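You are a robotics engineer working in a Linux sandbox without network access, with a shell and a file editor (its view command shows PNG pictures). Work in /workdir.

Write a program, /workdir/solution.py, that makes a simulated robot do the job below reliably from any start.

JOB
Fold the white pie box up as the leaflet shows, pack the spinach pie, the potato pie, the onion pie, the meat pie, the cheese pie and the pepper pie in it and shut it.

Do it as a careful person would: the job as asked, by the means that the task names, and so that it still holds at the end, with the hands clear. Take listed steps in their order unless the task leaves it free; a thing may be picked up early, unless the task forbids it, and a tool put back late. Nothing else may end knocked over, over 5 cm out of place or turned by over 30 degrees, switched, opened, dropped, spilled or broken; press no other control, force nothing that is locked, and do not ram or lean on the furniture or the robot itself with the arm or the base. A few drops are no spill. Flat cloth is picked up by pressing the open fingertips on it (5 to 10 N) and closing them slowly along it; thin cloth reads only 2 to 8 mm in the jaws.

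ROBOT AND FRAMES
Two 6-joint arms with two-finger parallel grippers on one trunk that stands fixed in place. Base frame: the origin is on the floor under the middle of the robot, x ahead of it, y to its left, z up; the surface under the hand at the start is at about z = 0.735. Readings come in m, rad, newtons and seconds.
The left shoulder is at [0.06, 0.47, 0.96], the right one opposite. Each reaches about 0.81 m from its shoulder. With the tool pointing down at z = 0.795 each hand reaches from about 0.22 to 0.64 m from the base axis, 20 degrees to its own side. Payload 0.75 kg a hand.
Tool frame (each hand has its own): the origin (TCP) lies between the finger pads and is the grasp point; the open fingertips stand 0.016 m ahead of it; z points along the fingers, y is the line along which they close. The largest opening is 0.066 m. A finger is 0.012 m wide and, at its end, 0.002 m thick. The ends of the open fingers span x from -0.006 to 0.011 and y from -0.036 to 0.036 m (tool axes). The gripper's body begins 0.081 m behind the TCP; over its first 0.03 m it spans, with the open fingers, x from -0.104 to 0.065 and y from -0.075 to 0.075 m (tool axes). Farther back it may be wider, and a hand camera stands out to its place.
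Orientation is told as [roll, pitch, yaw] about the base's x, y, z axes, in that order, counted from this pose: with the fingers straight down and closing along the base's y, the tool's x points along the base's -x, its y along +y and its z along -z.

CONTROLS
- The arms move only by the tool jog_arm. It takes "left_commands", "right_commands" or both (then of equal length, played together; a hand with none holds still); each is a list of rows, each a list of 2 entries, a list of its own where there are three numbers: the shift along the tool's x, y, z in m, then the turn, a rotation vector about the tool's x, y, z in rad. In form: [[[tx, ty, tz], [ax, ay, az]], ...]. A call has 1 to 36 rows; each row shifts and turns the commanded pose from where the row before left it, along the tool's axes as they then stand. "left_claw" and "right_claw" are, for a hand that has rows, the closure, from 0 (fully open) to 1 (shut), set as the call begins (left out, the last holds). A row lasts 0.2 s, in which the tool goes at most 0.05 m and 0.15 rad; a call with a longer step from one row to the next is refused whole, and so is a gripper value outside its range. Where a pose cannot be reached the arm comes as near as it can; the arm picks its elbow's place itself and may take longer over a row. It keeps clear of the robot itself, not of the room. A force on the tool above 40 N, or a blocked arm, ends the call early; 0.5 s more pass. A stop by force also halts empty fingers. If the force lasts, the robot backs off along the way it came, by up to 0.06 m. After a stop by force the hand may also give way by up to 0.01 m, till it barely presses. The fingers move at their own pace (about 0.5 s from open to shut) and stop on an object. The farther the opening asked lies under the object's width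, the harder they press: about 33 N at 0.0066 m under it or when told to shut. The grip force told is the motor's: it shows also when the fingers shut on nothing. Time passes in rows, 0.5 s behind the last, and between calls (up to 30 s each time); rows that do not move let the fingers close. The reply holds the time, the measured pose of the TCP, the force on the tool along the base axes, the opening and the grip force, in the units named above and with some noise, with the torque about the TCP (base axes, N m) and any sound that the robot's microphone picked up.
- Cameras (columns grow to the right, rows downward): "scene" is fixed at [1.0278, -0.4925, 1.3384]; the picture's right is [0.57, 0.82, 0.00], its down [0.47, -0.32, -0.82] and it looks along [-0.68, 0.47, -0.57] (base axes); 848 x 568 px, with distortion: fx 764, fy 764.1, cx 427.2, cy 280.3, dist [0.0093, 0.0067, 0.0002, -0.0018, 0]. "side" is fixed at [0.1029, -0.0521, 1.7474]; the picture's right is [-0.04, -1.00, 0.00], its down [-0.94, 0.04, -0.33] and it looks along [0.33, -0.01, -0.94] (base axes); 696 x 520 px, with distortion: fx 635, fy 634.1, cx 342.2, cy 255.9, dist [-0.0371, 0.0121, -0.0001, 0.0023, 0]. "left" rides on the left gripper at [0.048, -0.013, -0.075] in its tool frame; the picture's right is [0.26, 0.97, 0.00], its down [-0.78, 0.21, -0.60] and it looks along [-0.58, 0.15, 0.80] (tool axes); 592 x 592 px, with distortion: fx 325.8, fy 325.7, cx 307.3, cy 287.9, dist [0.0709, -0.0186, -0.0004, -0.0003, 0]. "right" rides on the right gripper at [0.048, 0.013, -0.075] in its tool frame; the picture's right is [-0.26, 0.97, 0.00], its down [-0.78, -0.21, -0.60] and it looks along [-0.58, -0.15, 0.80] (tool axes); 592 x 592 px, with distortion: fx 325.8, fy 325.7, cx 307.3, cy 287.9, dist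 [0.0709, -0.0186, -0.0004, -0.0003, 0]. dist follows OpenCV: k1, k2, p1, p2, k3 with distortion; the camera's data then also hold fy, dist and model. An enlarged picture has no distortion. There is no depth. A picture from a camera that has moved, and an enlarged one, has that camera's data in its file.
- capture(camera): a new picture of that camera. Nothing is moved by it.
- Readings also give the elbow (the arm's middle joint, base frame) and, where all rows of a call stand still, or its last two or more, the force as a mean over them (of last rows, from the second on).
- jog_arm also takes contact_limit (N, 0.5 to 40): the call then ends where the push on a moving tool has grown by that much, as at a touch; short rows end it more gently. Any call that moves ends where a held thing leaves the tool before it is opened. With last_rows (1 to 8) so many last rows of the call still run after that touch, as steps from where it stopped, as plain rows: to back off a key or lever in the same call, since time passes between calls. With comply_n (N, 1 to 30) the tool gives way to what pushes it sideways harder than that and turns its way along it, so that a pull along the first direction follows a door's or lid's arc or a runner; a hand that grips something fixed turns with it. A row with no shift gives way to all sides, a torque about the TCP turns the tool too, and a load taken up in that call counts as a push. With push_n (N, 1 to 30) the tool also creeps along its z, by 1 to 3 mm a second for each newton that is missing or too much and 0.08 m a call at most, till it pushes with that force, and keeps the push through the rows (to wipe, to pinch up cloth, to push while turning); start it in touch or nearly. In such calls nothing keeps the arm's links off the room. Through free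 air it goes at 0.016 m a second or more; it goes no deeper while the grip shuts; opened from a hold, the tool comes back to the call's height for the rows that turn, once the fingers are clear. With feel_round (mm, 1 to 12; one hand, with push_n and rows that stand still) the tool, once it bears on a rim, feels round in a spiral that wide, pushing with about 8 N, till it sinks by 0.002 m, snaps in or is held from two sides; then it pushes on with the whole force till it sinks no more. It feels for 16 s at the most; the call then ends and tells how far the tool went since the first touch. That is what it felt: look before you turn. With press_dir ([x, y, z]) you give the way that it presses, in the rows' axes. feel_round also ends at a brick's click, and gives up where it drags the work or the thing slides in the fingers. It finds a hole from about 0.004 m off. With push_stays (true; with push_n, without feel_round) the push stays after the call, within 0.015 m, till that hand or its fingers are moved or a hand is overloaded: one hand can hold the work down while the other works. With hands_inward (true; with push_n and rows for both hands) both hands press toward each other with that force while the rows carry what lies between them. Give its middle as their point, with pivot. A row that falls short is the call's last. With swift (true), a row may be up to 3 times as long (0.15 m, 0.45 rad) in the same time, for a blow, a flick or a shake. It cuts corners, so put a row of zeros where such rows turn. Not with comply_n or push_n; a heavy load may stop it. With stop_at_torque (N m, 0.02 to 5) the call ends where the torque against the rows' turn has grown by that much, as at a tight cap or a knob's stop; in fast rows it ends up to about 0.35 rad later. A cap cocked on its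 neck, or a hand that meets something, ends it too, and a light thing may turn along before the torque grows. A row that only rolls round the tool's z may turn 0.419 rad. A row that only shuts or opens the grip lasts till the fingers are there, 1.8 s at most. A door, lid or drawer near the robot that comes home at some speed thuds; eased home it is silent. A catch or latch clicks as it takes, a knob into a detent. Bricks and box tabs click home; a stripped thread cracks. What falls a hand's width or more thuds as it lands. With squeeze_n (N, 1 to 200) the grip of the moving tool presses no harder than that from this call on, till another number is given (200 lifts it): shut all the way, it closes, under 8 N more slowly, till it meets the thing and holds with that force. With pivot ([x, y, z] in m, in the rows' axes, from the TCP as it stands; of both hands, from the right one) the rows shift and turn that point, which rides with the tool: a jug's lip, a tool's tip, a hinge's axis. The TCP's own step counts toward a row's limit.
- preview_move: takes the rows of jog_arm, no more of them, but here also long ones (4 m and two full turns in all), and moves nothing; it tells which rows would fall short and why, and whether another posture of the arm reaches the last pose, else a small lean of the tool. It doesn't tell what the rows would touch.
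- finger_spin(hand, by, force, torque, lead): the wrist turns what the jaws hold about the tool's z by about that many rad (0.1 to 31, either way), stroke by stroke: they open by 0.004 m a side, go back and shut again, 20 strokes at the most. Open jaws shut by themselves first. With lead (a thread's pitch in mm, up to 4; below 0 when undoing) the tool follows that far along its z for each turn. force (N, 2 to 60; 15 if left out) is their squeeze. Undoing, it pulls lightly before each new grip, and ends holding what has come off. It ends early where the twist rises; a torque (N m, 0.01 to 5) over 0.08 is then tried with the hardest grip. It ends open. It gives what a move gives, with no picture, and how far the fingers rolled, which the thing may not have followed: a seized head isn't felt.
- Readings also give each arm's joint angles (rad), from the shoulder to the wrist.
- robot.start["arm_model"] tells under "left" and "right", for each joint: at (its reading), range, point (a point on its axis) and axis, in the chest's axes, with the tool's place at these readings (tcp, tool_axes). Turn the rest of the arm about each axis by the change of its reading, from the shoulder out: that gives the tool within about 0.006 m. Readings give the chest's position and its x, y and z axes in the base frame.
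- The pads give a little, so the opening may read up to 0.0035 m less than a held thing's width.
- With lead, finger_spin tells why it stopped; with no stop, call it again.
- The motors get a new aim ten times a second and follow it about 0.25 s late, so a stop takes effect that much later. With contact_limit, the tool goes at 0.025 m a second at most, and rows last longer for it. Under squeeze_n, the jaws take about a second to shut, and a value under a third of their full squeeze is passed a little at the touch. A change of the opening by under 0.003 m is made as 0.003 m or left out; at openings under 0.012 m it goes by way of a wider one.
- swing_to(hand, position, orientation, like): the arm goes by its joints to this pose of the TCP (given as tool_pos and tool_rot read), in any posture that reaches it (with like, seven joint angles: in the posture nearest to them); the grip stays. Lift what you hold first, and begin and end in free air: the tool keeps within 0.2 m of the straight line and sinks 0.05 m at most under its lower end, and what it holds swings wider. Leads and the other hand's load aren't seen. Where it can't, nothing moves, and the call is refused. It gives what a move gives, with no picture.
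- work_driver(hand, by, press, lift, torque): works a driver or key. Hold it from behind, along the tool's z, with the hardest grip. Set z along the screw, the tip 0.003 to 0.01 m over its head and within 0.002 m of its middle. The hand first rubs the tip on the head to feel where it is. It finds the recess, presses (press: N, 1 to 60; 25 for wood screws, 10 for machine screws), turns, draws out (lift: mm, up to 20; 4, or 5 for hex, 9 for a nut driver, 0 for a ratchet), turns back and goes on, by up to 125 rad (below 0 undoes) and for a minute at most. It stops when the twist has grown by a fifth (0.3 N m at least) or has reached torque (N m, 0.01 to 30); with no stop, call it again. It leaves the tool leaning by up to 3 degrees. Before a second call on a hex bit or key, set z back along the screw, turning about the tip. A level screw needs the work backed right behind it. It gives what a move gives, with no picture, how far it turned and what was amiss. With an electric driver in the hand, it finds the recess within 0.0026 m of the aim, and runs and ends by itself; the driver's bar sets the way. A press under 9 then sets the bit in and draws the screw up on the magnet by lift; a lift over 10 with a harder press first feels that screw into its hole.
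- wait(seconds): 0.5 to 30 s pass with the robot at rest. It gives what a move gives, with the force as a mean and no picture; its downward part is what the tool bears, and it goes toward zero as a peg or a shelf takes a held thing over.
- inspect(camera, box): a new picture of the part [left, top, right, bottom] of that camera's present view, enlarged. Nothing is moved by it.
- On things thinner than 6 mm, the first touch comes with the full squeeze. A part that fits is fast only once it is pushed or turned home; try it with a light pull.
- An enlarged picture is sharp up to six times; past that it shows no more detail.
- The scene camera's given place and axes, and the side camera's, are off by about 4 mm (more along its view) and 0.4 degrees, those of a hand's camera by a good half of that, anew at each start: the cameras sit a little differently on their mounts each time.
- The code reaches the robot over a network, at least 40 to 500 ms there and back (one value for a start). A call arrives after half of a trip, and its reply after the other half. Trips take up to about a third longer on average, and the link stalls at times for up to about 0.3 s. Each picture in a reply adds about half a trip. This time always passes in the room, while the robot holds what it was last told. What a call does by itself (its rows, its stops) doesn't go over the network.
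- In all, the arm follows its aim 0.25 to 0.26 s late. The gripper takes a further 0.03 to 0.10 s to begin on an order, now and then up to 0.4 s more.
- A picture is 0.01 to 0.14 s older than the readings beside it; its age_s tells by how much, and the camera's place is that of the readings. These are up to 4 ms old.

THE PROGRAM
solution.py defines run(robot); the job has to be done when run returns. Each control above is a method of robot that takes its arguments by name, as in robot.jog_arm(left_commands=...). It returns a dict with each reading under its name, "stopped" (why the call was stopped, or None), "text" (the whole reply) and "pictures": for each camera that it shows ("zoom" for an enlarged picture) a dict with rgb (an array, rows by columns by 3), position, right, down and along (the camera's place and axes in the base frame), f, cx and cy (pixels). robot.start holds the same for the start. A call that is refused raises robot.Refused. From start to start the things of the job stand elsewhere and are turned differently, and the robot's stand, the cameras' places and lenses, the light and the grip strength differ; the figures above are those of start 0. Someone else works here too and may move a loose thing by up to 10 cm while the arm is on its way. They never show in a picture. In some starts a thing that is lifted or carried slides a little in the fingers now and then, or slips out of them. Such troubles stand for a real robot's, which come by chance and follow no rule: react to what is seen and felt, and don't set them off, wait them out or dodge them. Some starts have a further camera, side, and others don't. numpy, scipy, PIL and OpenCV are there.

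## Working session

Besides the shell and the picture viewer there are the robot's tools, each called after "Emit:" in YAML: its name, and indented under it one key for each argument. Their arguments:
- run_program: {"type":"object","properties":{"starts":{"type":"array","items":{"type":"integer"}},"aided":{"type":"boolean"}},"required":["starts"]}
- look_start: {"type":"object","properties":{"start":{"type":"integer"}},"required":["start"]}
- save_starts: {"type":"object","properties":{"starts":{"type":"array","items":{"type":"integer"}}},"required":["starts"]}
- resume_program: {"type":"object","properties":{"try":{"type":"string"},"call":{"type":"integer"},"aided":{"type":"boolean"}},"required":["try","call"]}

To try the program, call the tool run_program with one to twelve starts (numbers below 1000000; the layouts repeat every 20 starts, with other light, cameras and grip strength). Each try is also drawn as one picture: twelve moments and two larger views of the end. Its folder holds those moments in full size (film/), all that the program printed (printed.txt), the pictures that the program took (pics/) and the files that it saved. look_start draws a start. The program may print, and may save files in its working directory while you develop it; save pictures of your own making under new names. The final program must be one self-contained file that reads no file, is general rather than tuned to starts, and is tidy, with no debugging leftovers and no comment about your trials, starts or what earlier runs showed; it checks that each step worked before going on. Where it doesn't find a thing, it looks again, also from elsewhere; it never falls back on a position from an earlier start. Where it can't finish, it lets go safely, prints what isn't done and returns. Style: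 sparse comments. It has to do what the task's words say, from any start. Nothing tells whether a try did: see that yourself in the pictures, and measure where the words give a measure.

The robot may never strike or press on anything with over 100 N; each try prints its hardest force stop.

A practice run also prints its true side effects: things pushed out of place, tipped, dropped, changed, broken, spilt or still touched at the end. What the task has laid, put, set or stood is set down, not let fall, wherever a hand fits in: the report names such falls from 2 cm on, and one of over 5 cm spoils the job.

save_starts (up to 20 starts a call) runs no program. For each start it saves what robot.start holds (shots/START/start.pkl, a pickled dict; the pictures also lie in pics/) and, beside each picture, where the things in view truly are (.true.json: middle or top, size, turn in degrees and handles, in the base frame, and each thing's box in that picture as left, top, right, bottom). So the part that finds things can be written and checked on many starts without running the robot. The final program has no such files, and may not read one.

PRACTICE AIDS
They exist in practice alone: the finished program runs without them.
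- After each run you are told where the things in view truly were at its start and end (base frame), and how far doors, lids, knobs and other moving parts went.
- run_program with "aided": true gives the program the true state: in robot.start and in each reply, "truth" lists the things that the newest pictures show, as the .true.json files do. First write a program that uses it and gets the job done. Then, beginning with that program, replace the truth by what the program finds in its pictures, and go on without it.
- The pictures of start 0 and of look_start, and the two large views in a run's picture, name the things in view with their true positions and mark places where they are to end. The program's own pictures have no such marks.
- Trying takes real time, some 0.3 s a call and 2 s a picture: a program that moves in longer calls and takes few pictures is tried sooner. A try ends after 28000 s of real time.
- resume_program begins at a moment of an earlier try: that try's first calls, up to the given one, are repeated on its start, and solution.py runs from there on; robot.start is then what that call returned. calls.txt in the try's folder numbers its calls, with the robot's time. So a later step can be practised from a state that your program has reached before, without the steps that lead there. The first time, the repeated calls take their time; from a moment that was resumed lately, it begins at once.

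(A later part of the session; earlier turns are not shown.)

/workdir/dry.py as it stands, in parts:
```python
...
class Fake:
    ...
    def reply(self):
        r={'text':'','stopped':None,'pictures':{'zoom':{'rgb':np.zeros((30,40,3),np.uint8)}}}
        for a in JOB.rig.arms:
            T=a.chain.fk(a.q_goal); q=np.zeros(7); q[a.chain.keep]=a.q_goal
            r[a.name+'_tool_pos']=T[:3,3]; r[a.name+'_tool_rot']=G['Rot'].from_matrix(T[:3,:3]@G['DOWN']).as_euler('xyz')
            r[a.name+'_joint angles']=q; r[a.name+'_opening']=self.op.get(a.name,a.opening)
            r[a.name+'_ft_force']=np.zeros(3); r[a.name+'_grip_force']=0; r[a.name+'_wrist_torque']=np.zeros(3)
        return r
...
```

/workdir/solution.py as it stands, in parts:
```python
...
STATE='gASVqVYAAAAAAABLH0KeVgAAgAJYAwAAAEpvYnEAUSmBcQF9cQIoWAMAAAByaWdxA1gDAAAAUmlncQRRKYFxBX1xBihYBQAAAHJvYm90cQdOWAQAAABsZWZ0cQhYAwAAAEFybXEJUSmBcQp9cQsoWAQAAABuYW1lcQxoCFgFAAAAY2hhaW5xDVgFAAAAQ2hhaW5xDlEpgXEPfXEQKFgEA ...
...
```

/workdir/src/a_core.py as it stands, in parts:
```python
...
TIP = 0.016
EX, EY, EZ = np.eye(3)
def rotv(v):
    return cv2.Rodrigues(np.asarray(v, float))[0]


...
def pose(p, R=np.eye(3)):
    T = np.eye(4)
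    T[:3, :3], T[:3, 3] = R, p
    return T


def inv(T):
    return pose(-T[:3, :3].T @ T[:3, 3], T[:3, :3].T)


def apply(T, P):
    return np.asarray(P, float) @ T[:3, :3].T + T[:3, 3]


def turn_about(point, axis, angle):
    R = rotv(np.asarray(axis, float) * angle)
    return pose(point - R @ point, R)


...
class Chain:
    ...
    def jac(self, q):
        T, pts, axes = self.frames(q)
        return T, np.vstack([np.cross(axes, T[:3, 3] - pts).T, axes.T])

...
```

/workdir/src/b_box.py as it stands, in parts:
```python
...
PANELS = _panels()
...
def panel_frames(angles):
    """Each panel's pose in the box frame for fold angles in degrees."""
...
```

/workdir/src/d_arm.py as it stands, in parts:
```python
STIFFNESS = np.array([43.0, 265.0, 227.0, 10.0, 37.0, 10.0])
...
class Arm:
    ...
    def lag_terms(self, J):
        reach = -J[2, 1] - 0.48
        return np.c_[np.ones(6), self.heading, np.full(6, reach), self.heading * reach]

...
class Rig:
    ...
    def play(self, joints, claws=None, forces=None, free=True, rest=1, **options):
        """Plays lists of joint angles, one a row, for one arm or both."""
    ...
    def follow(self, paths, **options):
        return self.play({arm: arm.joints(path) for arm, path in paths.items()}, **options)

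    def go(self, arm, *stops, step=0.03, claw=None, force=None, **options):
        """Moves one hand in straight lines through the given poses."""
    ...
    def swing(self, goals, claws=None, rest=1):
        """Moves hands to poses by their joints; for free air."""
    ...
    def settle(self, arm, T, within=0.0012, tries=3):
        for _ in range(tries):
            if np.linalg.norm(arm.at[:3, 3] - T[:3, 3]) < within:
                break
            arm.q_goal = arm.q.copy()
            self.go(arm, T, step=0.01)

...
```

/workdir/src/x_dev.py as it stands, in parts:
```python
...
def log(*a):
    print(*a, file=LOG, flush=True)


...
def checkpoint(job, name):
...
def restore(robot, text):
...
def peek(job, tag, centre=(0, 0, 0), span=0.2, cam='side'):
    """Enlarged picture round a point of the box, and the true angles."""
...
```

```bash
cd /workdir; cat src/a_core.py src/b_box.py src/d_arm.py
```

```text
import numpy as np
import cv2
from scipy.optimize import least_squares
from scipy.spatial.transform import Rotation as Rot

DOWN = np.diag([-1.0, 1.0, -1.0])
TIP = 0.016
EX, EY, EZ = np.eye(3)


def rotv(v):
    return cv2.Rodrigues(np.asarray(v, float))[0]


def logr(R):
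    return Rot.from_matrix(R).as_rotvec()


def unit(v):
    v = np.asarray(v, float)
    return v / np.linalg.norm(v)


def pose(p, R=np.eye(3)):
    T = np.eye(4)
    T[:3, :3], T[:3, 3] = R, p
    return T


def inv(T):
    return pose(-T[:3, :3].T @ T[:3, 3], T[:3, :3].T)


def apply(T, P):
    return np.asarray(P, float) @ T[:3, :3].T + T[:3, 3]


def turn_about(point, axis, angle):
    R = rotv(np.asarray(axis, float) * angle)
    return pose(point - R @ point, R)


def blend(A, B, s):
    return pose(A[:3, 3] + s * (B[:3, 3] - A[:3, 3]), A[:3, :3] @ rotv(s * logr(A[:3, :3].T @ B[:3, :3])))


def line(A, B, step=0.03, turn=0.12):
    n = max(np.linalg.norm(B[:3, 3] - A[:3, 3]) / step, np.linalg.norm(logr(A[:3, :3].T @ B[:3, :3])) / turn)
    n = max(1, int(np.ceil(n - 1e-9)))
    return [blend(A, B, (i + 1) / n) for i in range(n)]


def aim(heading, lean, roll=0.0):
    """Tool axes: fingers lean from straight down toward the heading; the camera is below them at roll 0."""
    h, l, r = np.radians([heading, lean, roll])
    return rotv(EZ * h) @ rotv(-EY * l) @ DOWN @ rotv(EZ * r)


class Chain:
    """Kinematics of one arm from the robot's own description."""

    def __init__(self, model, chest):
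        keep = [0, 1, 3, 4, 5, 6]
        self.keep = keep
        self.at = np.array(model['at'])[keep]
        self.range = np.array(model['range'])[keep]
        self.point = np.array(model['point'])[keep] + chest
        self.axis = np.array([unit(model['axis'][i]) for i in keep])
        u, _, vt = np.linalg.svd(np.array(model['tool_axes']).T)
        self.home = pose(np.array(model['tcp']) + chest, u @ vt)

    def frames(self, q):
        T, pts, axes = np.eye(4), [], []
        for p, a, d in zip(self.point, self.axis, q - self.at):
            pts.append(apply(T, p))
            axes.append(T[:3, :3] @ a)
            T = T @ turn_about(p, a, d)
        return T @ self.home, np.array(pts), np.array(axes)

    def fk(self, q):
        return self.frames(q)[0]

    def jac(self, q):
        T, pts, axes = self.frames(q)
        return T, np.vstack([np.cross(axes, T[:3, 3] - pts).T, axes.T])

    def ik(self, goal, q):
        q = np.array(q, float)
        for _ in range(60):
            T, J = self.jac(q)
            e = np.r_[goal[:3, 3] - T[:3, 3], logr(goal[:3, :3] @ T[:3, :3].T)]
            if np.abs(e).max() < 1e-4:
                break
            d = J.T @ np.linalg.solve(J @ J.T + 1e-4 * np.eye(6), e)
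            q = np.clip(q + d * min(1, 0.3 / np.abs(d).max()), *self.range.T)
        return q, np.abs(e).max()


# The blank, in mm: u across it, v along it toward the lid; the origin is in the middle of the floor panel.
CARD = 0.003


def _mirror(points):
    return [(-u, v) for u, v in reversed(points)]


def _panels():
    def both(half):
        return half + _mirror(half)

    panels = {
        'floor': (None, None, both([(91.5, -96.5), (91.5, 96.5)])),
        'front': ('floor', ((0, -96.5), (-1, 0)), both([(92.7, -140.5), (92.7, -96.5)])),
        'top': ('front', ((0, -139.5), (-1, 0)), both([(88.4, -146.3), (88.8, -140.5)])),
        'inner': ('top', ((0, -146.3), (-1, 0)), both([(85.5, -188.5), (88.4, -146.3)])),
        'back': ('floor', ((0, 96.5), (1, 0)), both([(91.3, 96.5), (91.3, 139.7)])),
        'lid': ('back', ((0, 139.5), (1, 0)), both([(87.6, 139.7), (87.6, 322.2)])),
        'lip': ('lid', ((0, 321.5), (1, 0)), both([(81.5, 322.2), (70.3, 356.2)])),
    }
    for s in (1, -1):
        def side(points):
            return points if s > 0 else _mirror(points)
        panels['side', s] = ('floor', ((91.5 * s, 0), (0, -s)),
                             side([(91.5, -93.5), (134.4, -93.5), (134.4, 93.5), (91.5, 93.5)]))
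        panels['ear', s] = (('side', s), ((0, -93.3), (-1, 0)),
                            side([(94.8, -149.7), (122.4, -149.7), (132.3, -130.2), (132.3, -93.5), (94.8, -93.5)]))
        panels['heel', s] = (('side', s), ((0, 93.3), (1, 0)),
                             side([(94.8, 93.5), (132.3, 93.5), (132.3, 123.2), (122.2, 143), (94.8, 143)]))
        panels['wing', s] = ('lid', ((86.5 * s, 0), (0, -s)),
                             side([(87.6, 146), (96, 149), (104.5, 156), (113, 167.3), (121.6, 183), (121.6, 302),
                                   (87.6, 315)]))
    out = {}
    for name, (parent, hinge, outline) in panels.items():
        if hinge:
            hinge = (np.r_[hinge[0], 0] / 1000, np.r_[hinge[1], 0.0])
        out[name] = (parent, hinge, np.array(outline) / 1000)
    return out


PANELS = _panels()
SLOTS = [np.array([(a, -93), (a, -88.2), (b, -88.2), (b, -93)]) / 1000 for a, b in ((32.2, 68.5), (-68.5, -32.2))]
TABS = [np.array([(a, -188.5), (a + 1.5, -191.4), (b - 1.5, -191.4), (b, -188.5)]) / 1000
        for a, b in ((32.5, 68.5), (-68.5, -32.5))]


def panel_frames(angles):
    """Each panel's pose in the box frame for fold angles in degrees."""
    frames = {}
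    for name, (parent, hinge, _) in PANELS.items():
        if parent is None:
            frames[name] = np.eye(4)
        else:
            frames[name] = frames[parent] @ turn_about(*hinge, np.radians(angles.get(name, 0.0)))
    return frames


def _inside(outline, xy, margin=0.0):
    edge = np.roll(outline, -1, 0) - outline
    normal = np.c_[edge[:, 1], -edge[:, 0]] / np.linalg.norm(edge, axis=1)[:, None]
    return (xy @ normal.T - (outline * normal).sum(1) < margin).all(1)


def _free_edges(step=0.004):
    """Points along the cut edges of each panel, with their outward normals."""
    out = {}
    for name, (_, _, outline) in PANELS.items():
        loops = [outline] + (SLOTS if name == 'floor' else TABS if name == 'inner' else [])
        pts, normals = [], []
        for loop in loops:
            for a, b in zip(loop, np.roll(loop, -1, 0)):
                length = np.linalg.norm(b - a)
                n = int(round(length / step))
                for i in range(n):
                    pts.append(a + (b - a) * (i + 0.5) / n)
                    normals.append(np.array([b[1] - a[1], a[0] - b[0]]) / length)
        pts, normals = np.array(pts), np.array(normals)
        beyond = pts + 0.0004 * normals
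        joined = np.any([_inside(p[2], beyond) for p in PANELS.values()] + [_inside(t, beyond) for t in TABS], 0)
        joined &= ~np.any([_inside(s[::-1], beyond) for s in SLOTS], 0)
        out[name] = (pts, normals, ~joined)
    return out


EDGES = _free_edges()


class View:
    """One picture with its lens; T is the camera's pose as the robot gives it."""

    def __init__(self, picture):
        self.rgb = picture['rgb']
        axes = np.c_[picture['right'], picture['down'], picture['along']]
        u, _, vt = np.linalg.svd(axes)
        self.T = pose(picture['position'], u @ vt)
        self.f = np.array([picture['f'], picture.get('fy', picture['f'])])
        self.c = np.array([picture['cx'], picture['cy']])
        dist = picture.get('dist')
        self.dist = np.zeros(5) if dist is None else np.asarray(dist, float)
        self.size = np.array(self.rgb.shape[1::-1])

    def pixels(self, P):
        """Pixels of points given in the camera's frame."""
        z = np.maximum(P[..., 2], 1e-3)
        x, y = np.clip(P[..., 0] / z, -1.3, 1.3), np.clip(P[..., 1] / z, -1.3, 1.3)
        k1, k2, p1, p2, k3 = self.dist
        r2 = x * x + y * y
        g = 1 + r2 * (k1 + r2 * (k2 + r2 * k3))
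        xd = x * g + 2 * p1 * x * y + p2 * (r2 + 2 * x * x)
        yd = y * g + p1 * (r2 + 2 * y * y) + 2 * p2 * x * y
        return np.stack([xd, yd], -1) * self.f + self.c

    def rays(self, px):
        K = np.array([[self.f[0], 0, self.c[0]], [0, self.f[1], self.c[1]], [0, 0, 1]])
        xy = cv2.undistortPoints(np.asarray(px, float).reshape(-1, 1, 2), K, self.dist).reshape(-1, 2)
        return np.c_[xy, np.ones(len(xy))]

    def within(self, px, margin=2):
        return ((px >= margin) & (px <= self.size - 1 - margin)).all(-1)


def sample(image, px):
    px = px.astype(np.float32)
    flat = px.reshape(-1, px.shape[-2], 2)
    out = cv2.remap(image, flat[..., 0], flat[..., 1], cv2.INTER_LINEAR, borderMode=cv2.BORDER_REPLICATE)
    return out.reshape(px.shape[:-1] + image.shape[2:])


STIFFNESS = np.array([43.0, 265.0, 227.0, 10.0, 37.0, 10.0])


# By how much a joint trails its aim: a bias, its friction, and the growth of both with the hand's reach.
LAG = np.array([[0, 2.3, 0, 0], [-8, 20, -48, 26], [0, 6.7, 0, 0], [0, 3, 0, 0], [0, 3.8, 0, 0], [0, 3, 0, 0]]) / 1000
LAG_SPREAD = np.array([[1.5, 0.6, 0, 0], [5, 1.5, 20, 4], [4, 0.7, 15, 0], [8, 0.5, 0, 0], [4, 0.6, 0, 0], [8, 0.5, 0, 0]]) / 1000


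class Trouble(Exception):
    pass


class Arm:
    """One arm: its command, what it reads, where it truly is, and the friction by which it trails."""

    def __init__(self, name, start):
        self.name = name
        self.chain = Chain(start['arm_model'][name], np.array(start['chest position']))
        self.offset, self.base, self.hand = np.zeros(6), np.eye(4), np.eye(4)
        self.lag, self.lag_cov = LAG.copy(), np.array([np.diag(s) ** 2 for s in LAG_SPREAD])
        self.heading, self.touch = np.zeros(6), TIP * EZ
        self.take(start)
        self.cmd, self.q_cmd, self.q_goal = self.read.copy(), self.q.copy(), self.q.copy()
        self.mount = inv(self.read) @ View(start['pictures'][name]).T

    def take(self, reply):
        self.read = pose(reply[self.name + '_tool_pos'],
                         Rot.from_euler('xyz', reply[self.name + '_tool_rot']).as_matrix() @ DOWN)
        self.q = self.chain.ik(self.read, np.array(reply[self.name + '_joint angles'])[self.chain.keep])[0]
        self.opening = reply[self.name + '_opening']

    def true(self, q):
        return self.base @ self.chain.fk(q + self.offset) @ self.hand

    @property
    def at(self):
        return self.true(self.q)

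    @property
    def goal(self):
        return self.true(self.q_goal)

    @property
    def camera(self):
        return self.at @ self.mount

    def set_errors(self, x):
        self.offset, self.base, self.hand = x[:6], pose(x[6:9], rotv(x[9:12])), pose(x[12:15], rotv(x[15:18]))

    def solve(self, T, q):
        q, miss = self.chain.ik(inv(self.base) @ T @ inv(self.hand), q + self.offset)
        return q - self.offset, miss

    def posture(self, T):
        """Joint angles for a pose with the elbow up and the wrist bent down; None if there are none."""
        for roll in (0.0, 2.0, -2.0):
            q, miss = self.solve(T, np.array([0.7, 0.6, 1.4, 0.0, 1.0, roll]))
            if miss < 0.001 and q[4] > 0:
                return q
        return None

    def joints(self, path):
        """Joint angles along a path of true poses."""
        out, q = [], self.q_goal
        for T in path:
            q, miss = self.solve(T, q)
            if miss > 0.004:
                raise Trouble(f'the {self.name} hand cannot reach {T[:3, 3].round(3).tolist()} {q.round(2).tolist()}')
            out.append(q)
        return out

    def aims(self, qs, forces):
        """Joint aims that lead each moving joint by its friction, and by the force that the fingertips are to give."""
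        out = []
        for q, force in zip(qs, forces):
            self.heading = np.clip(self.heading + (q - self.q_goal) / 0.001, -1, 1)
            self.q_goal, self.force = q, np.asarray(force, float)
            T, J = self.chain.jac(q)
            give = J.T @ np.r_[force, np.cross(T[:3, :3] @ self.touch, force)] / STIFFNESS
            out.append(q + (self.lag * self.lag_terms(J)).sum(1) + give)
        return out

    def lag_terms(self, J):
        reach = -J[2, 1] - 0.48
        return np.c_[np.ones(6), self.heading, np.full(6, reach), self.heading * reach]

    def learn(self):
        """Updates the friction estimate after a move through free air."""
        for j, h in enumerate(self.lag_terms(self.chain.jac(self.q)[1])):
            P = self.lag_cov[j] + np.diag([LAG_SPREAD[j, 0] * 0.35, 0, 0, 0]) ** 2
            noise = 0.002 if abs(self.moved[j]) > 0.003 else 0.002 + self.lag[j, 1]
            gain = P @ h / (h @ P @ h + noise ** 2)
            self.lag[j] += gain * np.clip(self.q_cmd[j] - self.q[j] - h @ self.lag[j], -0.03, 0.03)
            self.lag_cov[j] = P - np.outer(gain, h @ P)


def padded(items, count):
    return items + [items[-1]] * (count - len(items))


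class Rig:
    """Both arms, moved in true poses."""

    def __init__(self, robot):
        self.robot = robot
        self.left, self.right = Arm('left', robot.start), Arm('right', robot.start)
        self.arms = (self.left, self.right)
        self.reply = robot.start

    def take(self, reply):
        self.reply = reply
        for arm in self.arms:
            arm.take(reply)

    def play(self, joints, claws=None, forces=None, free=True, rest=1, **options):
        """Plays lists of joint angles, one a row, for one arm or both."""
        count = max(len(qs) for qs in joints.values())
        aims, before = {}, {arm: arm.q for arm in joints}
        for arm, qs in joints.items():
            push = list(np.reshape((forces or {}).get(arm, np.zeros(3)), (-1, 3)))
            aims[arm] = [arm.q_cmd] + arm.aims(padded(qs, count + rest), padded(push, count + rest))
        rows = {arm: [] for arm in joints}
        for i in range(count + rest):
            parts = 1
            for arm, qs in aims.items():
                D = inv(arm.chain.fk(qs[i])) @ arm.chain.fk(qs[i + 1])
                parts = max(parts, np.linalg.norm(D[:3, 3]) / 0.045, np.linalg.norm(logr(D[:3, :3])) / 0.135)
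            parts = int(np.ceil(parts))
            for arm, qs in aims.items():
                for k in range(parts):
                    arm.q_cmd = qs[i] + (qs[i + 1] - qs[i]) * (k + 1) / parts
                    T = arm.chain.fk(arm.q_cmd)
                    D, arm.cmd = inv(arm.cmd) @ T, T
                    rows[arm].append([D[:3, 3].tolist(), logr(D[:3, :3]).tolist()])
        for first in range(0, max(len(r) for r in rows.values()), 36):
            call = {arm.name + '_commands': r[first:first + 36] for arm, r in rows.items()}
            call.update({arm.name + '_claw': float(c) for arm, c in (claws or {}).items()})
            self.take(self.robot.jog_arm(**call, **options))
            if self.reply['stopped'] or 'out of reach' in self.reply['text']:
                log('stopped:', self.reply['stopped'], self.reply['text'][-400:])
                for arm in joints:
                    arm.cmd, arm.q_cmd, arm.q_goal = arm.read.copy(), arm.q.copy(), arm.q.copy()
                    arm.lag_cov[:, 0, 0] += 0.006 ** 2
                return False
        if free and not forces:
            for arm in joints:
                arm.moved = arm.q - before[arm]
                arm.learn()
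        return True

    def follow(self, paths, **options):
        return self.play({arm: arm.joints(path) for arm, path in paths.items()}, **options)

    def go(self, arm, *stops, step=0.03, claw=None, force=None, **options):
        """Moves one hand in straight lines through the given poses."""
        path, T = [], arm.goal
        for stop in stops:
            path += line(T, stop, step, min(0.12, step * 8))
            T = stop
        return self.follow({arm: path}, claws=None if claw is None else {arm: claw},
                           forces=None if force is None else {arm: force}, **options)

    def swing(self, goals, claws=None, rest=1):
        """Moves hands to poses by their joints; for free air."""
        ends = {arm: arm.posture(T) for arm, T in goals.items()}
        for arm, q in ends.items():
            if q is None:
                raise Trouble(f'the {arm.name} hand cannot reach {np.round(goals[arm][:3, 3], 3)}')
        n = max(int(np.max(np.abs(q - arm.q_goal) / [0.06, 0.06, 0.08, 0.12, 0.12, 0.12])) + 1 for arm, q in ends.items())
        return self.play({arm: list(np.linspace(arm.q_goal, q, n + 1)[1:]) for arm, q in ends.items()}, claws, rest=rest)

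    def settle(self, arm, T, within=0.0012, tries=3):
        for _ in range(tries):
            if np.linalg.norm(arm.at[:3, 3] - T[:3, 3]) < within:
                break
            arm.q_goal = arm.q.copy()
            self.go(arm, T, step=0.01)

    def grip(self, arm, claw, rows=3, **options):
        return self.play({arm: [arm.q_goal] * rows}, claws={arm: claw}, free=False, rest=0, **options)

    def picture(self, name):
        return View(self.robot.capture(camera=name)['pictures'][name])
```

```bash
cd /workdir; cat src/c_see.py src/e_cal.py src/f_job.py src/x_dev.py src/x_exp.py; cat build.sh go.sh res.sh dry.py
```

```text
def edge_peaks(strength, steps):
    """Sub-pixel place and height of the strongest response in each row."""
    k = np.clip(strength.argmax(1), 1, strength.shape[1] - 2)
    i = np.arange(len(k))
    a, b, c = strength[i, k - 1], strength[i, k], strength[i, k + 1]
    shift = np.clip(0.5 * (a - c) / np.minimum(a - 2 * b + c, -1e-6), -1, 1)
    return steps[k] + shift * (steps[1] - steps[0]), b


def finger_edges(opening):
    """Points on the outline that the fingers show to their own camera, and the outline's direction there."""
    pts, along = [], []
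    near, far = np.array([0.0079, opening / 2, TIP]), np.array([-0.0016, opening / 2, TIP])
    for s in (-1, 1):
        for start, way, spread, flip in ((near, -EX, np.linspace(0.0015, 0.008, 7), 1),
                                         (far, np.array([-0.357, 0.096, -1]), np.linspace(0.002, 0.035, 12), 1),
                                         (near + 0.0031 * EY, np.array([0.201, 0.438, -1]),
                                          np.linspace(0.002, 0.025, 10), -1)):
            pts += [(start + way * t) * [1, s, 1] for t in spread]
            along += [way * [1, s, 1] * flip * s] * len(spread)
    return np.array(pts), np.array(along)


def fit_mount(views, mount, opening):
    """Corrects the camera's place on the hand by where the open fingers appear."""
    P, along = finger_edges(opening)
    X, t = inv(mount), np.zeros(3)
    images = [cv2.GaussianBlur(v.rgb[..., 0].astype(np.float32), (0, 0), 0.7) for v in views]
    for reach in (22, 14, 8, 4, 3):
        px = views[0].pixels(apply(X, P + t))
        d = views[0].pixels(apply(X, P + t + along * 0.0005)) - px
        n = np.c_[-d[:, 1], d[:, 0]] / np.linalg.norm(d, axis=1)[:, None]
        steps = np.arange(-reach - 1, reach + 1.1, 0.5)
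        found = []
        for image in images:
            profile = np.minimum(sample(image, px[:, None] + steps[:, None] * n[:, None]), 200)
            rise = (profile[:, 4:] - profile[:, :-4]) * (profile[:, :-4].min(1, keepdims=True) < 80)
            found.append(edge_peaks(rise * np.clip((130 - profile[:, :-4]) / 30, 0, 1), steps[2:-2]))

        def misfit(x):
            moved = ((views[0].pixels(apply(X, P + x)) - px) * n).sum(1)
            return np.r_[np.concatenate([(moved - at)[height > 20] for at, height in found]), x / 0.01]
        t = least_squares(misfit, t, loss='cauchy', f_scale=max(0.4, reach / 6), x_scale=0.001).x
    return pose(-t) @ mount


def card_votes(view, camera, P):
    """+1 where the points P look like white card, -1 where like wood, 0 where hidden or unseen."""
    Q = apply(inv(camera), P)
    px = view.pixels(Q)
    rgb = sample(cv2.GaussianBlur(view.rgb, (0, 0), 1), px).astype(np.float32) + 4
    vote = np.clip((0.72 - np.log(rgb[..., 0] / rgb[..., 2])) / 0.2, -1, 1)
    lit = np.where(vote > 0, np.clip((rgb[..., 1] - 85) / 30, 0, 1), np.clip((rgb[..., 0] - 65) / 25, 0, 1))
    return vote * lit * (view.within(px) & (Q[..., 2] > 0.03))


def find_blank(views, table):
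    """Rough place of the flat blank from (view, camera pose) pairs, and how well it matches (0 to 1)."""
    cell, half = 0.005, 80
    xs, ys = np.arange(-0.25, 1.1, cell), np.arange(-0.7, 0.85, cell)
    P = np.stack(list(np.meshgrid(xs, ys)) + [np.full((len(ys), len(xs)), table + CARD)], -1)
    votes = np.clip(sum(card_votes(v, T, P) for v, T in views), -1, 1).astype(np.float32)
    best = (-1.0, None)
    for yaw in np.radians(np.arange(-180, 180, 3)):
        R = rotv(EZ * yaw)[:2, :2]
        shape = np.zeros((2 * half + 1,) * 2, np.uint8)
        for _, _, outline in PANELS.values():
            cv2.fillConvexPoly(shape, np.round((outline @ R.T / cell + half) * 16).astype(np.int32), 1, shift=4)
        disc = cv2.getStructuringElement(cv2.MORPH_ELLIPSE, (11, 11))
        ring, core = cv2.dilate(shape, disc) - shape, cv2.erode(shape, disc)
        kernel = (shape - 0.7 * core - ring).astype(np.float32)
        _, score, _, (i, j) = cv2.minMaxLoc(cv2.matchTemplate(votes, kernel, cv2.TM_CCORR))
        score /= np.abs(kernel).sum()
        if score > best[0]:
            best = (score, pose([xs[i + half], ys[j + half], table + CARD / 2], rotv(EZ * yaw)))
    return best[1], best[0]


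FLAT_POINTS = np.vstack([np.c_[p[cut], np.full(cut.sum(), CARD / 2)] for p, _, cut in EDGES.values()])
FLAT_NORMALS = np.vstack([np.c_[n[cut], np.zeros(cut.sum())] for _, n, cut in EDGES.values()])


def image_normals(view, Q, along, outward):
    px = view.pixels(Q)
    d = view.pixels(Q + 0.0005 * along) - px
    n = np.c_[d[:, 1], -d[:, 0]] / (np.linalg.norm(d, axis=1)[:, None] + 1e-9)
    return px, n * np.where(((view.pixels(Q + 0.0005 * outward) - px) * n).sum(1) < 0, -1, 1)[:, None]


def fit_flat(view, C, reaches=(40, 30, 20, 12, 8, 5, 4, 3)):
    """Fits C, the flat blank's pose in the camera's frame, to its outline; also gives the matched edge points."""
    image = cv2.GaussianBlur(view.rgb.astype(np.float32), (0, 0), 0.7)
    for reach in reaches:
        Q = apply(C, FLAT_POINTS)
        px, n = image_normals(view, Q, np.cross(EZ, FLAT_NORMALS) @ C[:3, :3].T, FLAT_NORMALS @ C[:3, :3].T)
        steps = np.arange(-reach - 3, reach + 3.1, 0.5)
        profile = sample(image, px[:, None] + steps[:, None] * n[:, None])
        beyond = profile[:, np.minimum(np.arange(len(steps) - 4) + 10, len(steps) - 1)]
        wood = (beyond[..., 0] > (55 if reach > 5 else 42)) & (beyond[..., 0] > 1.45 * beyond[..., 2])
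        drop = (profile[:, :-4, 2] - profile[:, 4:, 2]) * (1 - 0.3 * np.abs(steps[2:-2]) / reach)
        at, height = edge_peaks(drop * (wood | (reach < 6) & (beyond[..., 0] > 60)), steps[2:-2])
        target = px + at[:, None] * n
        ok = (height > 22) & view.within(target, 4) & view.within(px, 4) & (Q[:, 2] > 0.03)
        P, target, n = FLAT_POINTS[ok], target[ok], n[ok]

        def misfit(x):
            moved = view.pixels(apply(pose(x[:3], rotv(x[3:])) @ C, P))
            return np.r_[((moved - target) * n).sum(1), x[:3] * (reach * 100 if reach > 8 else 50), x[3:] * 10]
        fit = least_squares(misfit, np.zeros(6), loss='cauchy', f_scale=max(0.6, reach / 5),
                            x_scale=[0.001] * 3 + [0.005] * 3, max_nfev=15)
        C = pose(fit.x[:3], rotv(fit.x[3:])) @ C
    good = np.abs(fit.fun[:-6]) < 1.0
    return C, (P[good], target[good], n[good]), good.mean() if len(good) else 0.0


TABLE = 0.735
ERROR_SPREAD = np.array([0.03, 0.03, 0.03, 0.07, 0.07, 0.07] + [0.006] * 3 + [0.008] * 3 + [0.0004] * 3 + [0.004] * 3)


def flat_pose(x, y, yaw):
    return pose([x, y, TABLE + CARD / 2], rotv(EZ * yaw))


def yaw_of(T):
    return np.arctan2(T[1, 0], T[0, 0])


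class Survey:
    """Finds the arms' errors, and the blank's place, from the hands' pictures of the flat blank."""

    def __init__(self, arms):
        self.arms = arms
        self.errors = {arm: np.zeros(len(ERROR_SPREAD)) for arm in arms}
        self.places, self.shots = [], []

    def moved(self, box):
        self.places.append(np.array([box[0, 3], box[1, 3], yaw_of(box)]))

    @property
    def box(self):
        return flat_pose(*self.places[-1])

    def add(self, arm, view, guess, reaches):
        """Takes a picture in if the outline fits it; gives the blank's pose in the camera's frame, or None."""
        C, (P, target, n), share = fit_flat(view, inv(arm.camera) @ guess, reaches)
        if share < 0.85 or len(P) < 80:
            return None

        def misfit(x):
            return ((view.pixels(apply(C @ pose(x[:3], rotv(x[3:])), P)) - target) * n).sum(1)
        J = np.array([misfit(1e-5 * e) - misfit(-1e-5 * e) for e in np.eye(6)]).T / 2e-5
        centre = apply(inv(C), np.zeros(3))
        A = np.block([[np.eye(3), np.cross(np.eye(3), centre).T * -1], [np.zeros((3, 3)), np.eye(3)]])
        cov = np.linalg.inv(J.T @ J + np.eye(6)) + A @ np.diag([0.0005] * 3 + [0.002] * 3) ** 2 @ A.T
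        self.shots.append((arm, arm.q.copy(), len(self.places) - 1, C, np.linalg.cholesky(np.linalg.inv(cov)).T))
        return C

    def solve(self):
        size = len(ERROR_SPREAD)

        def unpack(x):
            for i, arm in enumerate(self.arms):
                self.errors[arm] = x[i * size:(i + 1) * size] * ERROR_SPREAD
                arm.set_errors(self.errors[arm])
            return x[2 * size:].reshape(-1, 3)

        def misfit(x):
            places = unpack(x)
            out = [x[:2 * size], (places - self.places).ravel()]
            for arm, q, place, C, weight in self.shots:
                D = inv(arm.true(q) @ arm.mount @ C) @ flat_pose(*places[place])
                out.append(weight @ np.r_[D[:3, 3], logr(D[:3, :3])])
            return np.concatenate(out)
        x = np.r_[np.concatenate([self.errors[arm] / ERROR_SPREAD for arm in self.arms]), np.ravel(self.places)]
        fit = least_squares(misfit, x, loss='soft_l1', f_scale=2.5, x_scale='jac', max_nfev=15)
        self.places = list(unpack(fit.x))
        return np.sqrt(np.mean(fit.fun[len(x):] ** 2))


FINGER = np.array([0.0031, 0.0, TIP])
PARK = {'left': pose([0.33, 0.36, 0.98], aim(-40, 0)), 'right': pose([0.33, -0.33, 0.98], aim(40, 0))}


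class Job:
    def __init__(self, robot):
        self.rig = Rig(robot)
        self.left, self.right = self.rig.arms
        self.fixed = {name: View(p) for name, p in robot.start['pictures'].items() if name in ('scene', 'side')}
        self.survey = Survey(self.rig.arms)
        self.box = None

    def calibrate(self):
        rig, survey = self.rig, self.survey
        views = [View(p) for p in rig.robot.start['pictures'].values()]
        self.box, score = find_blank([(v, v.T) for v in views], TABLE)
        survey.moved(self.box)
        for arm, s, other in ((self.left, 1, self.right), (self.right, -1, self.left)):
            rig.swing({other: PARK[other.name]})
            seen = []
            x0, y0 = min(self.box[0, 3], 0.45), self.box[1, 3] if s > 0 else min(self.box[1, 3] - 0.04, 0.0)
            for x, y, z, heading, lean, roll in ((-0.09, 0.02, 0.95, -15, 5, 0), (-0.06, 0.07, 0.88, -10, 15, 0),
                                                 (-0.02, 0.02, 0.86, -50, 20, -100), (0.03, -0.03, 0.87, -70, 25, -160),
                                                 (0.05, 0.0, 0.86, -70, 30, -30), (-0.02, 0.0, 0.86, -90, 25, 0),
                                                 (-0.06, 0.08, 0.87, -125, 20, 20)):
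                rig.swing({arm: pose([x0 + x, y0 + y * s, z], aim(heading * s, lean, roll * s))}, rest=2)
                view = rig.picture(arm.name)
                seen.append(view)
                if len(seen) == 1:
                    arm.mount = fit_mount(seen, inv(arm.read) @ view.T, arm.opening)
                    guess = find_blank([(view, arm.camera)], TABLE)[0]
                else:
                    guess = survey.box
                if survey.add(arm, view, guess, (30, 20, 12, 8, 5, 4, 3)) is not None:
                    rms = survey.solve()
                    log(arm.name, len(survey.shots), round(rms, 2), survey.places[-1] * [1000, 1000, 57.3])
            arm.mount = fit_mount(seen, arm.mount, arm.opening)
            survey.solve()
            log(arm.name, survey.errors[arm] * 1000)
        self.box = survey.box

    def tip(self, u, v, z, R, point=FINGER):
        """The tool pose that puts a point of the fingers at (u, v) on the box and z over the table, in mm."""
        R = self.box[:3, :3] @ R
        return pose(apply(self.box, [u / 1000, v / 1000, z / 1000 - CARD / 2]) - R @ point, R)

    def where(self, arm, point=FINGER):
        return (apply(inv(self.box), apply(arm.at, point)) + [0, 0, CARD / 2]) * 1000


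import pickle, base64, json, time
from PIL import Image
LOG = open('log.txt', 'w')
np.set_printoptions(suppress=True, precision=1, linewidth=200)


def log(*a):
    print(*a, file=LOG, flush=True)


class Counted:
    def __init__(self, robot, n=0):
        self.robot, self.n, self.start, self.Refused, self.truth = robot, n, robot.start, robot.Refused, {}

    def __getattr__(self, name):
        def call(**kw):
            r = getattr(self.robot, name)(**kw)
            self.n += 1
            for t in r.get('truth') or []:
                self.truth[t['name'].replace('white pie box', '').strip()] = dict(t, n=self.n)
            heard = [l for l in r['text'].splitlines() if any(w in l.lower() for w in ('sound', 'hear', 'click', 'thud', 'crack'))]
            if heard:
                log('#', self.n, heard)
            return r
        return call


def checkpoint(job, name):
    robot, job.rig.robot = job.rig.robot, None
    reply, job.rig.reply = job.rig.reply, None
    for v in job.fixed.values():
        v.rgb = None
    pickle.dump((robot.n, flatten(job)), open(f'ck_{name}.pkl', 'wb'))
    job.rig.robot, job.rig.reply = robot, reply
    log('CHECKPOINT', name, robot.n)


def flatten(job):
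    import io

    class P(pickle.Pickler):
        def persistent_id(self, o):
            return o.__name__ if isinstance(o, type) and globals().get(o.__name__) is o and o.__name__ in OWN else None
    f = io.BytesIO()
    P(f, 2).dump(job)
    return f.getvalue()


OWN = ('Job', 'Rig', 'Arm', 'Chain', 'View', 'Survey', 'Tracker')


def restore(robot, text):
    import io

    class U(pickle.Unpickler):
        def persistent_load(self, name):
            return globals()[name]
    n, blob = pickle.loads(base64.b64decode(text))
    job = U(io.BytesIO(blob)).load()
    job.rig.robot = Counted(robot, n)
    for a in job.rig.arms:
        if a.lag.shape[1] == 2:
            old, a.lag, a.lag_cov = a.lag, LAG.copy(), np.array([np.diag(s) ** 2 for s in LAG_SPREAD])
            a.lag[:, 0] = old[:, 0]
            a.touch = TIP * EZ
    return job


def peek(job, tag, centre=(0, 0, 0), span=0.2, cam='side'):
    """Enlarged picture round a point of the box, and the true angles."""
    r = job.rig.robot
    v = job.fixed[cam]
    Q = apply(inv(v.T), apply(job.box, np.array(centre) / 1000))
    c, w = v.pixels(Q), v.f[0] * span / Q[2]
    box = [int(max(0, c[0] - w)), int(max(0, c[1] - w * .75)), int(min(v.size[0], c[0] + w)), int(min(v.size[1], c[1] + w * .75))]
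    im = r.inspect(camera=cam, box=box)['pictures']['zoom']['rgb'].copy()
    now = {k: t['now'] for k, t in r.truth.items() if 'now' in t and t['n'] == r.n and abs(t['now']) > 0.4}
    b = r.truth.get('', {})
    cv2.putText(im, f'{r.n} {tag}', (5, 22), 0, 0.7, (0, 255, 0), 2)
    Image.fromarray(im).save(f'peek_{r.n:04d}.jpg', quality=88)
    log('@', r.n, tag, b.get('centre'), b.get('yaw'), b.get('tilt'), now)


TRACE = []
_take = Rig.take


def _traced(self, reply):
    _take(self, reply)
    for a in self.arms:
        TRACE.append((self.robot.n if hasattr(self.robot, 'n') else 0, a.name, a.q_cmd.copy(), a.q.copy(), a.chain.jac(a.q)[1],
                      np.r_[reply.get(a.name + '_mean force', reply[a.name + '_ft_force']), reply[a.name + '_wrist_torque']]))


Rig.take = _traced


def run(robot):
    try:
        experiment(robot)
    except Exception:
        import traceback
        log(traceback.format_exc())
        print('EXC')
    pickle.dump(TRACE, open('trace.pkl', 'wb'))


def handpeek(job, arm, tag, centre, span=0.03):
    if not hasattr(job, 'lens'):
        job.lens = {}
    if arm.name not in job.lens:
        job.lens[arm.name] = View(job.rig.robot.capture(camera=arm.name)['pictures'][arm.name])
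    v = job.lens[arm.name]
    v.T, v.rgb = arm.camera, None
    job.fixed[arm.name] = v
    peek(job, tag, centre, span, arm.name)
    del job.fixed[arm.name]


def experiment(robot):
    job=restore(robot,STATE); rig=job.rig; A=job.right; L=job.left
    U=-108; C=(U,-110,20)
    R0=aim(0,15); s=-np.sign(R0[1,1])
    ori=lambda t: rotv(EX*np.radians(-t))@R0
    inner=lambda w=None: np.array([0.0079,-s*((A.opening if w is None else w)/2+0.0015),TIP])
    outer=lambda: np.array([0.0079,s*A.opening/2,TIP])
    def st(tag): log(tag,'in',job.where(A,inner()),'out',job.where(A,outer()),'w',round(A.opening*1000,1),rig.reply['right_grip_force'],rig.reply['right_ft_force'])
    F=[0,0,-10]
    see=lambda tag: (st(tag),peek(job,tag,C,0.1,'side'))
    def shut(w): rig.play({A:[A.q_goal]*2},claws={A:1-w/66},forces={A:F})
    def tilt(a):
        G=A.goal; P=apply(G,inner())
        rig.follow({A:[turn_about(P,-job.box[:3,0],np.radians(t))@G for t in np.linspace(0,a,int(abs(a)/2)+1)[1:]]},forces={A:F})
    T=job.tip(U,-84,9,ori(-3),inner()); A.touch=inner()
    rig.swing({A:pose([0,0,.04])@T,L:PARK['left']},claws={A:0}); rig.go(A,T,step=0.01); rig.settle(A,T); st('over')
    rig.go(A,job.tip(U,-84,3,ori(-3),inner()),step=0.002,force=F); st('press')
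    shut(59); st('shut')
    tilt(15); see('t12'); tilt(10); see('t22'); tilt(13); see('t35')
    shut(66); see('open')
    rig.go(A,pose([0,0,.01])@A.goal,job.tip(U,-86,9,ori(-2),inner()),step=0.005); see('upright')
    rig.go(A,job.tip(U,-86,3,ori(-2),inner()),step=0.002,force=F); st('press')
    for w in (56,48): shut(w); see(f'w{w}')
    tilt(25); see('t23')
    for w in (40,32): shut(w); see(f'w{w}')
    shut(60); see('open')
    checkpoint(job,'a')
#!/bin/bash
# build.sh [checkpoint.pkl]
cd /workdir; cat src/[a-w]_*.py src/x_dev.py > solution.py
if [ -n "$1" ]; then echo "STATE='$(base64 -w0 $1)'" >> solution.py; python3 -c "import pickle;print('call',pickle.load(open('$1','rb'))[0])"; fi
cat ${2:-src/x_exp.py} >> solution.py; python3 -m py_compile solution.py
#!/bin/bash
cd /workdir; ./build.sh "$@"; python3 dry.py 2>&1 | grep -E "line .* in experiment|Trouble:|dry ok|Error" | tail -3
#!/bin/bash
cd /workdir; tail -n ${N:-80} $(ls -d runs/* | tail -1)/log.txt | cut -c1-260; python3 show.py "$@"
# kinematic dry run of an experiment that starts from a checkpoint
import os,sys,runpy,numpy as np
os.makedirs('/tmp/dry',exist_ok=True); os.chdir('/tmp/dry')
src=open('/workdir/solution.py').read()
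G={'__name__':'sol'}; exec(compile(src,'solution.py','exec'),G)
class Fake:
    Refused=Exception; start={}; n=0; rows=0
    def reply(self):
        r={'text':'','stopped':None,'pictures':{'zoom':{'rgb':np.zeros((30,40,3),np.uint8)}}}
        for a in JOB.rig.arms:
            T=a.chain.fk(a.q_goal); q=np.zeros(7); q[a.chain.keep]=a.q_goal
            r[a.name+'_tool_pos']=T[:3,3]; r[a.name+'_tool_rot']=G['Rot'].from_matrix(T[:3,:3]@G['DOWN']).as_euler('xyz')
            r[a.name+'_joint angles']=q; r[a.name+'_opening']=self.op.get(a.name,a.opening)
            r[a.name+'_ft_force']=np.zeros(3); r[a.name+'_grip_force']=0; r[a.name+'_wrist_torque']=np.zeros(3)
        return r
    op={}
    def jog_arm(self,**k):
        self.n+=1; self.rows+=max(len(k.get(h+'_commands',[])) for h in('left','right'))
        for h in('left','right'):
            if h+'_claw' in k: self.op[h]=0.066*(1-k[h+'_claw']) if 'squeeze_n' not in k else 0.06
        return self.reply()
    def wait(self,**k): return self.reply()
    def inspect(self,**k): return self.reply()
_r=G['restore']
def restore(robot,text):
    global JOB
    JOB=_r(robot,text); return JOB
G['restore']=restore
G['log']=lambda *a:None; G['checkpoint']=lambda *a:None
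G['peek']=G['handpeek']=lambda *a,**k:None
_a=G['Arm'].aims; M={}
def aims(self,qs,forces):
    m=M.setdefault(self.name,[np.full(6,9.),np.full(6,-9.)]); m[0]=np.minimum(m[0],np.min(qs,0)); m[1]=np.maximum(m[1],np.max(qs,0))
    return _a(self,qs,forces)
G['Arm'].aims=aims
f=Fake(); G['experiment'](f); np.set_printoptions(precision=2); print('dry ok',f.n,'calls',f.rows,'rows',M)
```

View /workdir/start0/pics/000_scene.png

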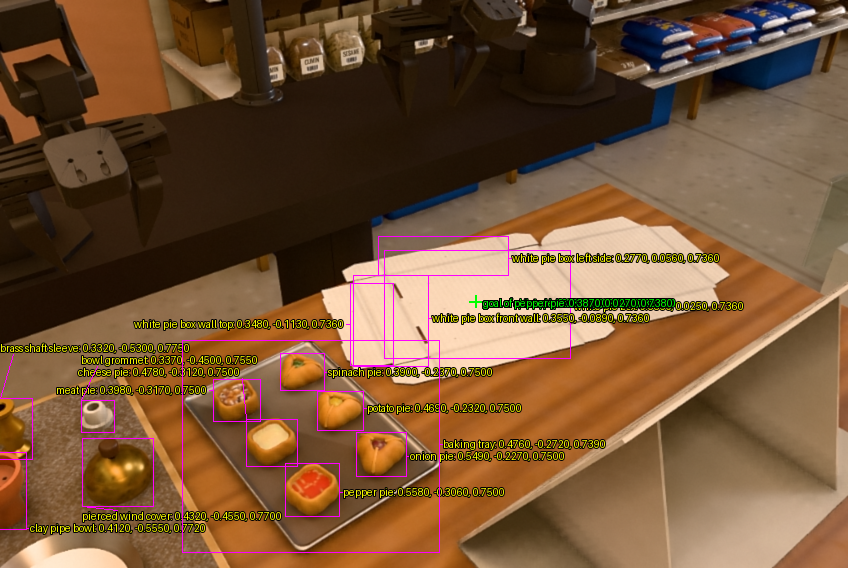

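View /workdir/start0/pics/000_side.png

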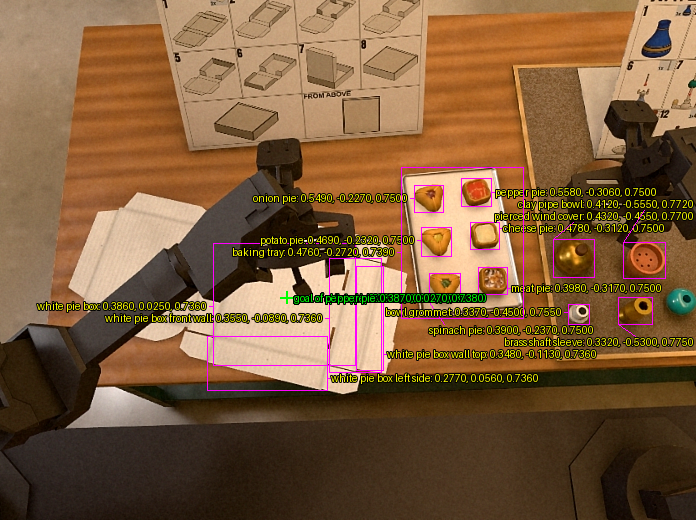

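```bash
cd /workdir; cat >> src/x_dev.py <<'EOF'


def crease(job, name, at, angles={}):
    """Frame on a crease: x outward in the parent's plane, z to its inside."""
    parent, (p, axis), _ = PANELS[name]
    y = -axis
    along = np.abs(axis)
    return job.box @ panel_frames(angles)[parent] @ pose(p + along * at / 1000, np.c_[np.cross(y, EZ), y, EZ])


def hand(K, tilt, skew, flip):
    R0 = np.c_[flip * EY, flip * EX, -EZ]
    return K[:3, :3] @ rotv(-EY * np.radians(tilt)) @ rotv(EX * np.radians(skew)) @ R0


def put(K, xyz, R, point):
    return pose(apply(K, np.array(xyz) / 1000) - R @ point, R)


def loc(K, arm, point):
    return apply(inv(K), apply(arm.at, point)) * 1000


def wforce(arm, K=np.eye(4)):
    T, J = arm.chain.jac(arm.q)
    tau = STIFFNESS * (arm.q_cmd - arm.q - (arm.lag * arm.lag_terms(J)).sum(1))
    r = T[:3, :3] @ arm.touch
    A = J.T @ np.vstack([np.eye(3), np.cross(r, np.eye(3)).T])
    W = np.array([1 / .4, 1 / 4., 1 / 1.5, 1 / .05, 1 / .15, 1 / .05])
    return K[:3, :3].T @ np.linalg.lstsq(A * W[:, None], tau * W, rcond=None)[0]
EOF
sed -i 's/STIFFNESS = np.array(\[43.0/STIFFNESS = np.array([140.0/' src/d_arm.py
cat > src/x_exp.py <<'EOF'


def experiment(robot):
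    job=restore(robot,STATE); rig=job.rig; H=job.left; W=job.right
    name=('side',-1); C=(-100,0,20)
    KH=crease(job,name,50); KW=crease(job,name,-55)
    # K.y = -v for this wall; skew>0 moves the tip toward +K.y
    fh,fw=-1,1
    RH=lambda t: hand(KH,t,20,fh)
    RW=lambda t: hand(KW,t,-20,fw)
    inner=lambda: np.array([0.0079,-fh*(H.opening/2+0.0015),TIP])
    outer=lambda: np.array([0.0079,fh*H.opening/2,TIP])
    low=np.array([0.0079,fw*0.033,TIP])
    def st(tag): log(tag,'H in',loc(KH,H,inner()),'out',loc(KH,H,outer()),'w',round(H.opening*1000,1),rig.reply['left_grip_force'],wforce(H,KH),'| W',loc(KW,W,low),wforce(W,KW))
    see=lambda tag: (st(tag),peek(job,tag,C,0.13,'side'))
    F=[0,0,-14]; H.touch=inner(); W.touch=low
    def shut(w): rig.play({H:[H.q_goal]*2},claws={H:1-w/66},forces={H:F})
    def tilt(a):
        G=H.goal; P=apply(G,inner())
        rig.follow({H:[turn_about(P,-KH[:3,1],np.radians(t))@G for t in np.linspace(0,a,int(abs(a)/1.5)+1)[1:]]},forces={H:F})
    TH=put(KH,(-17,0,8),RH(-3),inner()); TW=put(KW,(52,0,5),RW(-40),low)
    rig.swing({H:pose([0,0,.04])@TH,W:pose([0,0,.05])@TW},claws={H:0,W:0})
    rig.go(H,TH,step=0.01); rig.settle(H,TH); rig.go(W,TW,step=0.01); rig.settle(W,TW); st('over')
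    rig.go(H,put(KH,(-17,0,1.5),RH(-3),inner()),step=0.002,force=F); st('press')
    rig.go(W,put(KW,(50,0,0),RW(-40),low),step=0.002,force=[0,0,-3]); st('wdown')
    shut(54); st('shut')
    tilt(4); shut(50); st('t1'); tilt(6); see('t7')
    rig.go(W,put(KW,(36,0,0),RW(-40),low),step=0.002,force=[0,0,-3]); see('under')
    checkpoint(job,'a')
    for th in (20,35,50,70,90,110):
        a=np.radians(th); r=35
        rig.go(W,put(KW,(r*np.cos(a)+1.5*np.sin(a),0,r*np.sin(a)-1.5*np.cos(a)),RW(-40+th*0.3),low),step=0.003,force=[0,0,0]); see(f'a{th}')
        if th==35: shut(66)
    rig.go(W,put(KW,(50,0,30),RW(-10),low),step=0.01); see('off')
EOF
./go.sh runs/007_start13/ck_cal.pkl
```

```text
call 31
dry ok 18 calls 104 rows {'left': [array([ 0.43, -0.13,  1.71,  0.02,  0.44, -1.11]), array([ 0.9 ,  0.66,  2.02,  0.54,  1.22, -0.32])], 'right': [array([ 0.54, -0.1 ,  1.53, -1.6 ,  0.3 , -0.87]), array([1.26, 0.68, 2.  , 0.21, 1.2 , 0.97])]}
```

Emit:
resume_program:
  try: "007_start13"
  call: 31
  aided: true

```text
start 13: the program ran to its end; ended at 101 s after 32 calls; force stops 1, the hardest at 40 N; side effects: pie box is still touched; picture: runs/024_start13/film.png
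truly, at the start (base frame, m): white pie box middle [0.437, 0.024, 0.736], turned -1.0 degrees; spinach pie middle [0.407, -0.229, 0.75], turned -99.0 degrees; white pie box inside top [0.437, 0.026, 0.738], turned -1.0 degrees; potato pie middle [0.487, -0.234, 0.75], turned -90.0 degrees; onion pie middle [0.567, -0.239, 0.75], turned -81.0 degrees; meat pie middle [0.406, -0.31, 0.75], turned -99.0 degrees; cheese pie middle [0.486, -0.314, 0.75], turned -90.0 degrees; pepper pie middle [0.566, -0.319, 0.75], turned -81.0 degrees; pierced wind cover middle [0.432, -0.455, 0.77], turned -90.0 degrees; baking tray middle [0.488, -0.274, 0.739], turned -93.0 degrees; bowl grommet middle [0.337, -0.45, 0.755], turned -90.0 degrees; brass shaft sleeve middle [0.332, -0.53, 0.775], turned -90.0 degrees; clay pipe bowl middle [0.412, -0.555, 0.772], turned -90.0 degrees; white pie box inner wall middle [0.433, -0.143, 0.736], turned to 0.0 degrees (shut 90.0, open 0.0); white pie box left side middle [0.323, 0.027, 0.736], turned to 0.0 degrees (shut 90.0, open 0.0); white pie box wall top middle [0.433, -0.119, 0.736], turned to 0.0 degrees (shut 90.0, open 0.0)
truly, at the end (base frame, m): white pie box middle [0.441, 0.022, 0.736], turned -1.0 degrees; spinach pie middle [0.407, -0.229, 0.75], turned -99.0 degrees; white pie box inside top [0.441, 0.024, 0.738], turned -1.0 degrees; potato pie middle [0.487, -0.234, 0.75], turned -90.0 degrees; onion pie middle [0.567, -0.239, 0.75], turned -81.0 degrees; meat pie middle [0.406, -0.31, 0.75], turned -99.0 degrees; cheese pie middle [0.486, -0.314, 0.75], turned -90.0 degrees; pepper pie middle [0.566, -0.319, 0.75], turned -81.0 degrees; white pie box left side middle [0.328, 0.024, 0.737], turned to 0.0 degrees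 (shut 90.0, open 0.0); white pie box left back ear middle [0.33, 0.142, 0.737], turned to 0.0 degrees (shut 90.0, open 0.0); white pie box left front ear middle [0.325, -0.096, 0.737], turned to 0.0 degrees (shut 90.0, open 0.0); white pie box back wall middle [0.443, 0.14, 0.736], turned to 0.0 degrees (shut 90.0, open 0.0); white pie box front wall middle [0.438, -0.096, 0.737], turned to 0.1 degrees (shut 90.0, open 0.0); white pie box wall top middle [0.438, -0.121, 0.737], turned to -0.0 degrees (shut 90.0, open 0.0); white pie box inner wall middle [0.437, -0.145, 0.737], turned to -0.0 degrees (shut 90.0, open 0.0); white pie box left lid wing middle [0.342, 0.258, 0.737], turned to 0.0 degrees (shut 90.0, open 0.0)
truly, parts that move: white pie box inner wall turns from 90 (shut) to 0 (open) degrees: 0 at the start, 0 to 0 on the way, -0 at the end; white pie box left side turns from 90 (shut) to 0 (open) degrees: 0 at the start, 0 to 0 on the way, 0 at the end; white pie box wall top turns from 90 (shut) to 0 (open) degrees: 0 at the start, 0 to 0 on the way, -0 at the end; white pie box left lid wing turns from 90 (shut) to 0 (open) degrees: 0 at the start, 0 to 0 on the way, 0 at the end; white pie box lid flap turns from 90 (shut) to 0 (open) degrees: 0 at the start, 0 to 0 on the way, 0 at the end; white pie box lid turns from 90 (shut) to 0 (open) degrees: 0 at the start, 0 to 0 on the way, 0 at the end; white pie box left back ear turns from 90 (shut) to 0 (open) degrees: 0 at the start, 0 to 0 on the way, 0 at the end; white pie box left front ear turns from 90 (shut) to 0 (open) degrees: -0 at the start, -0 to -0 on the way, 0 at the end
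```

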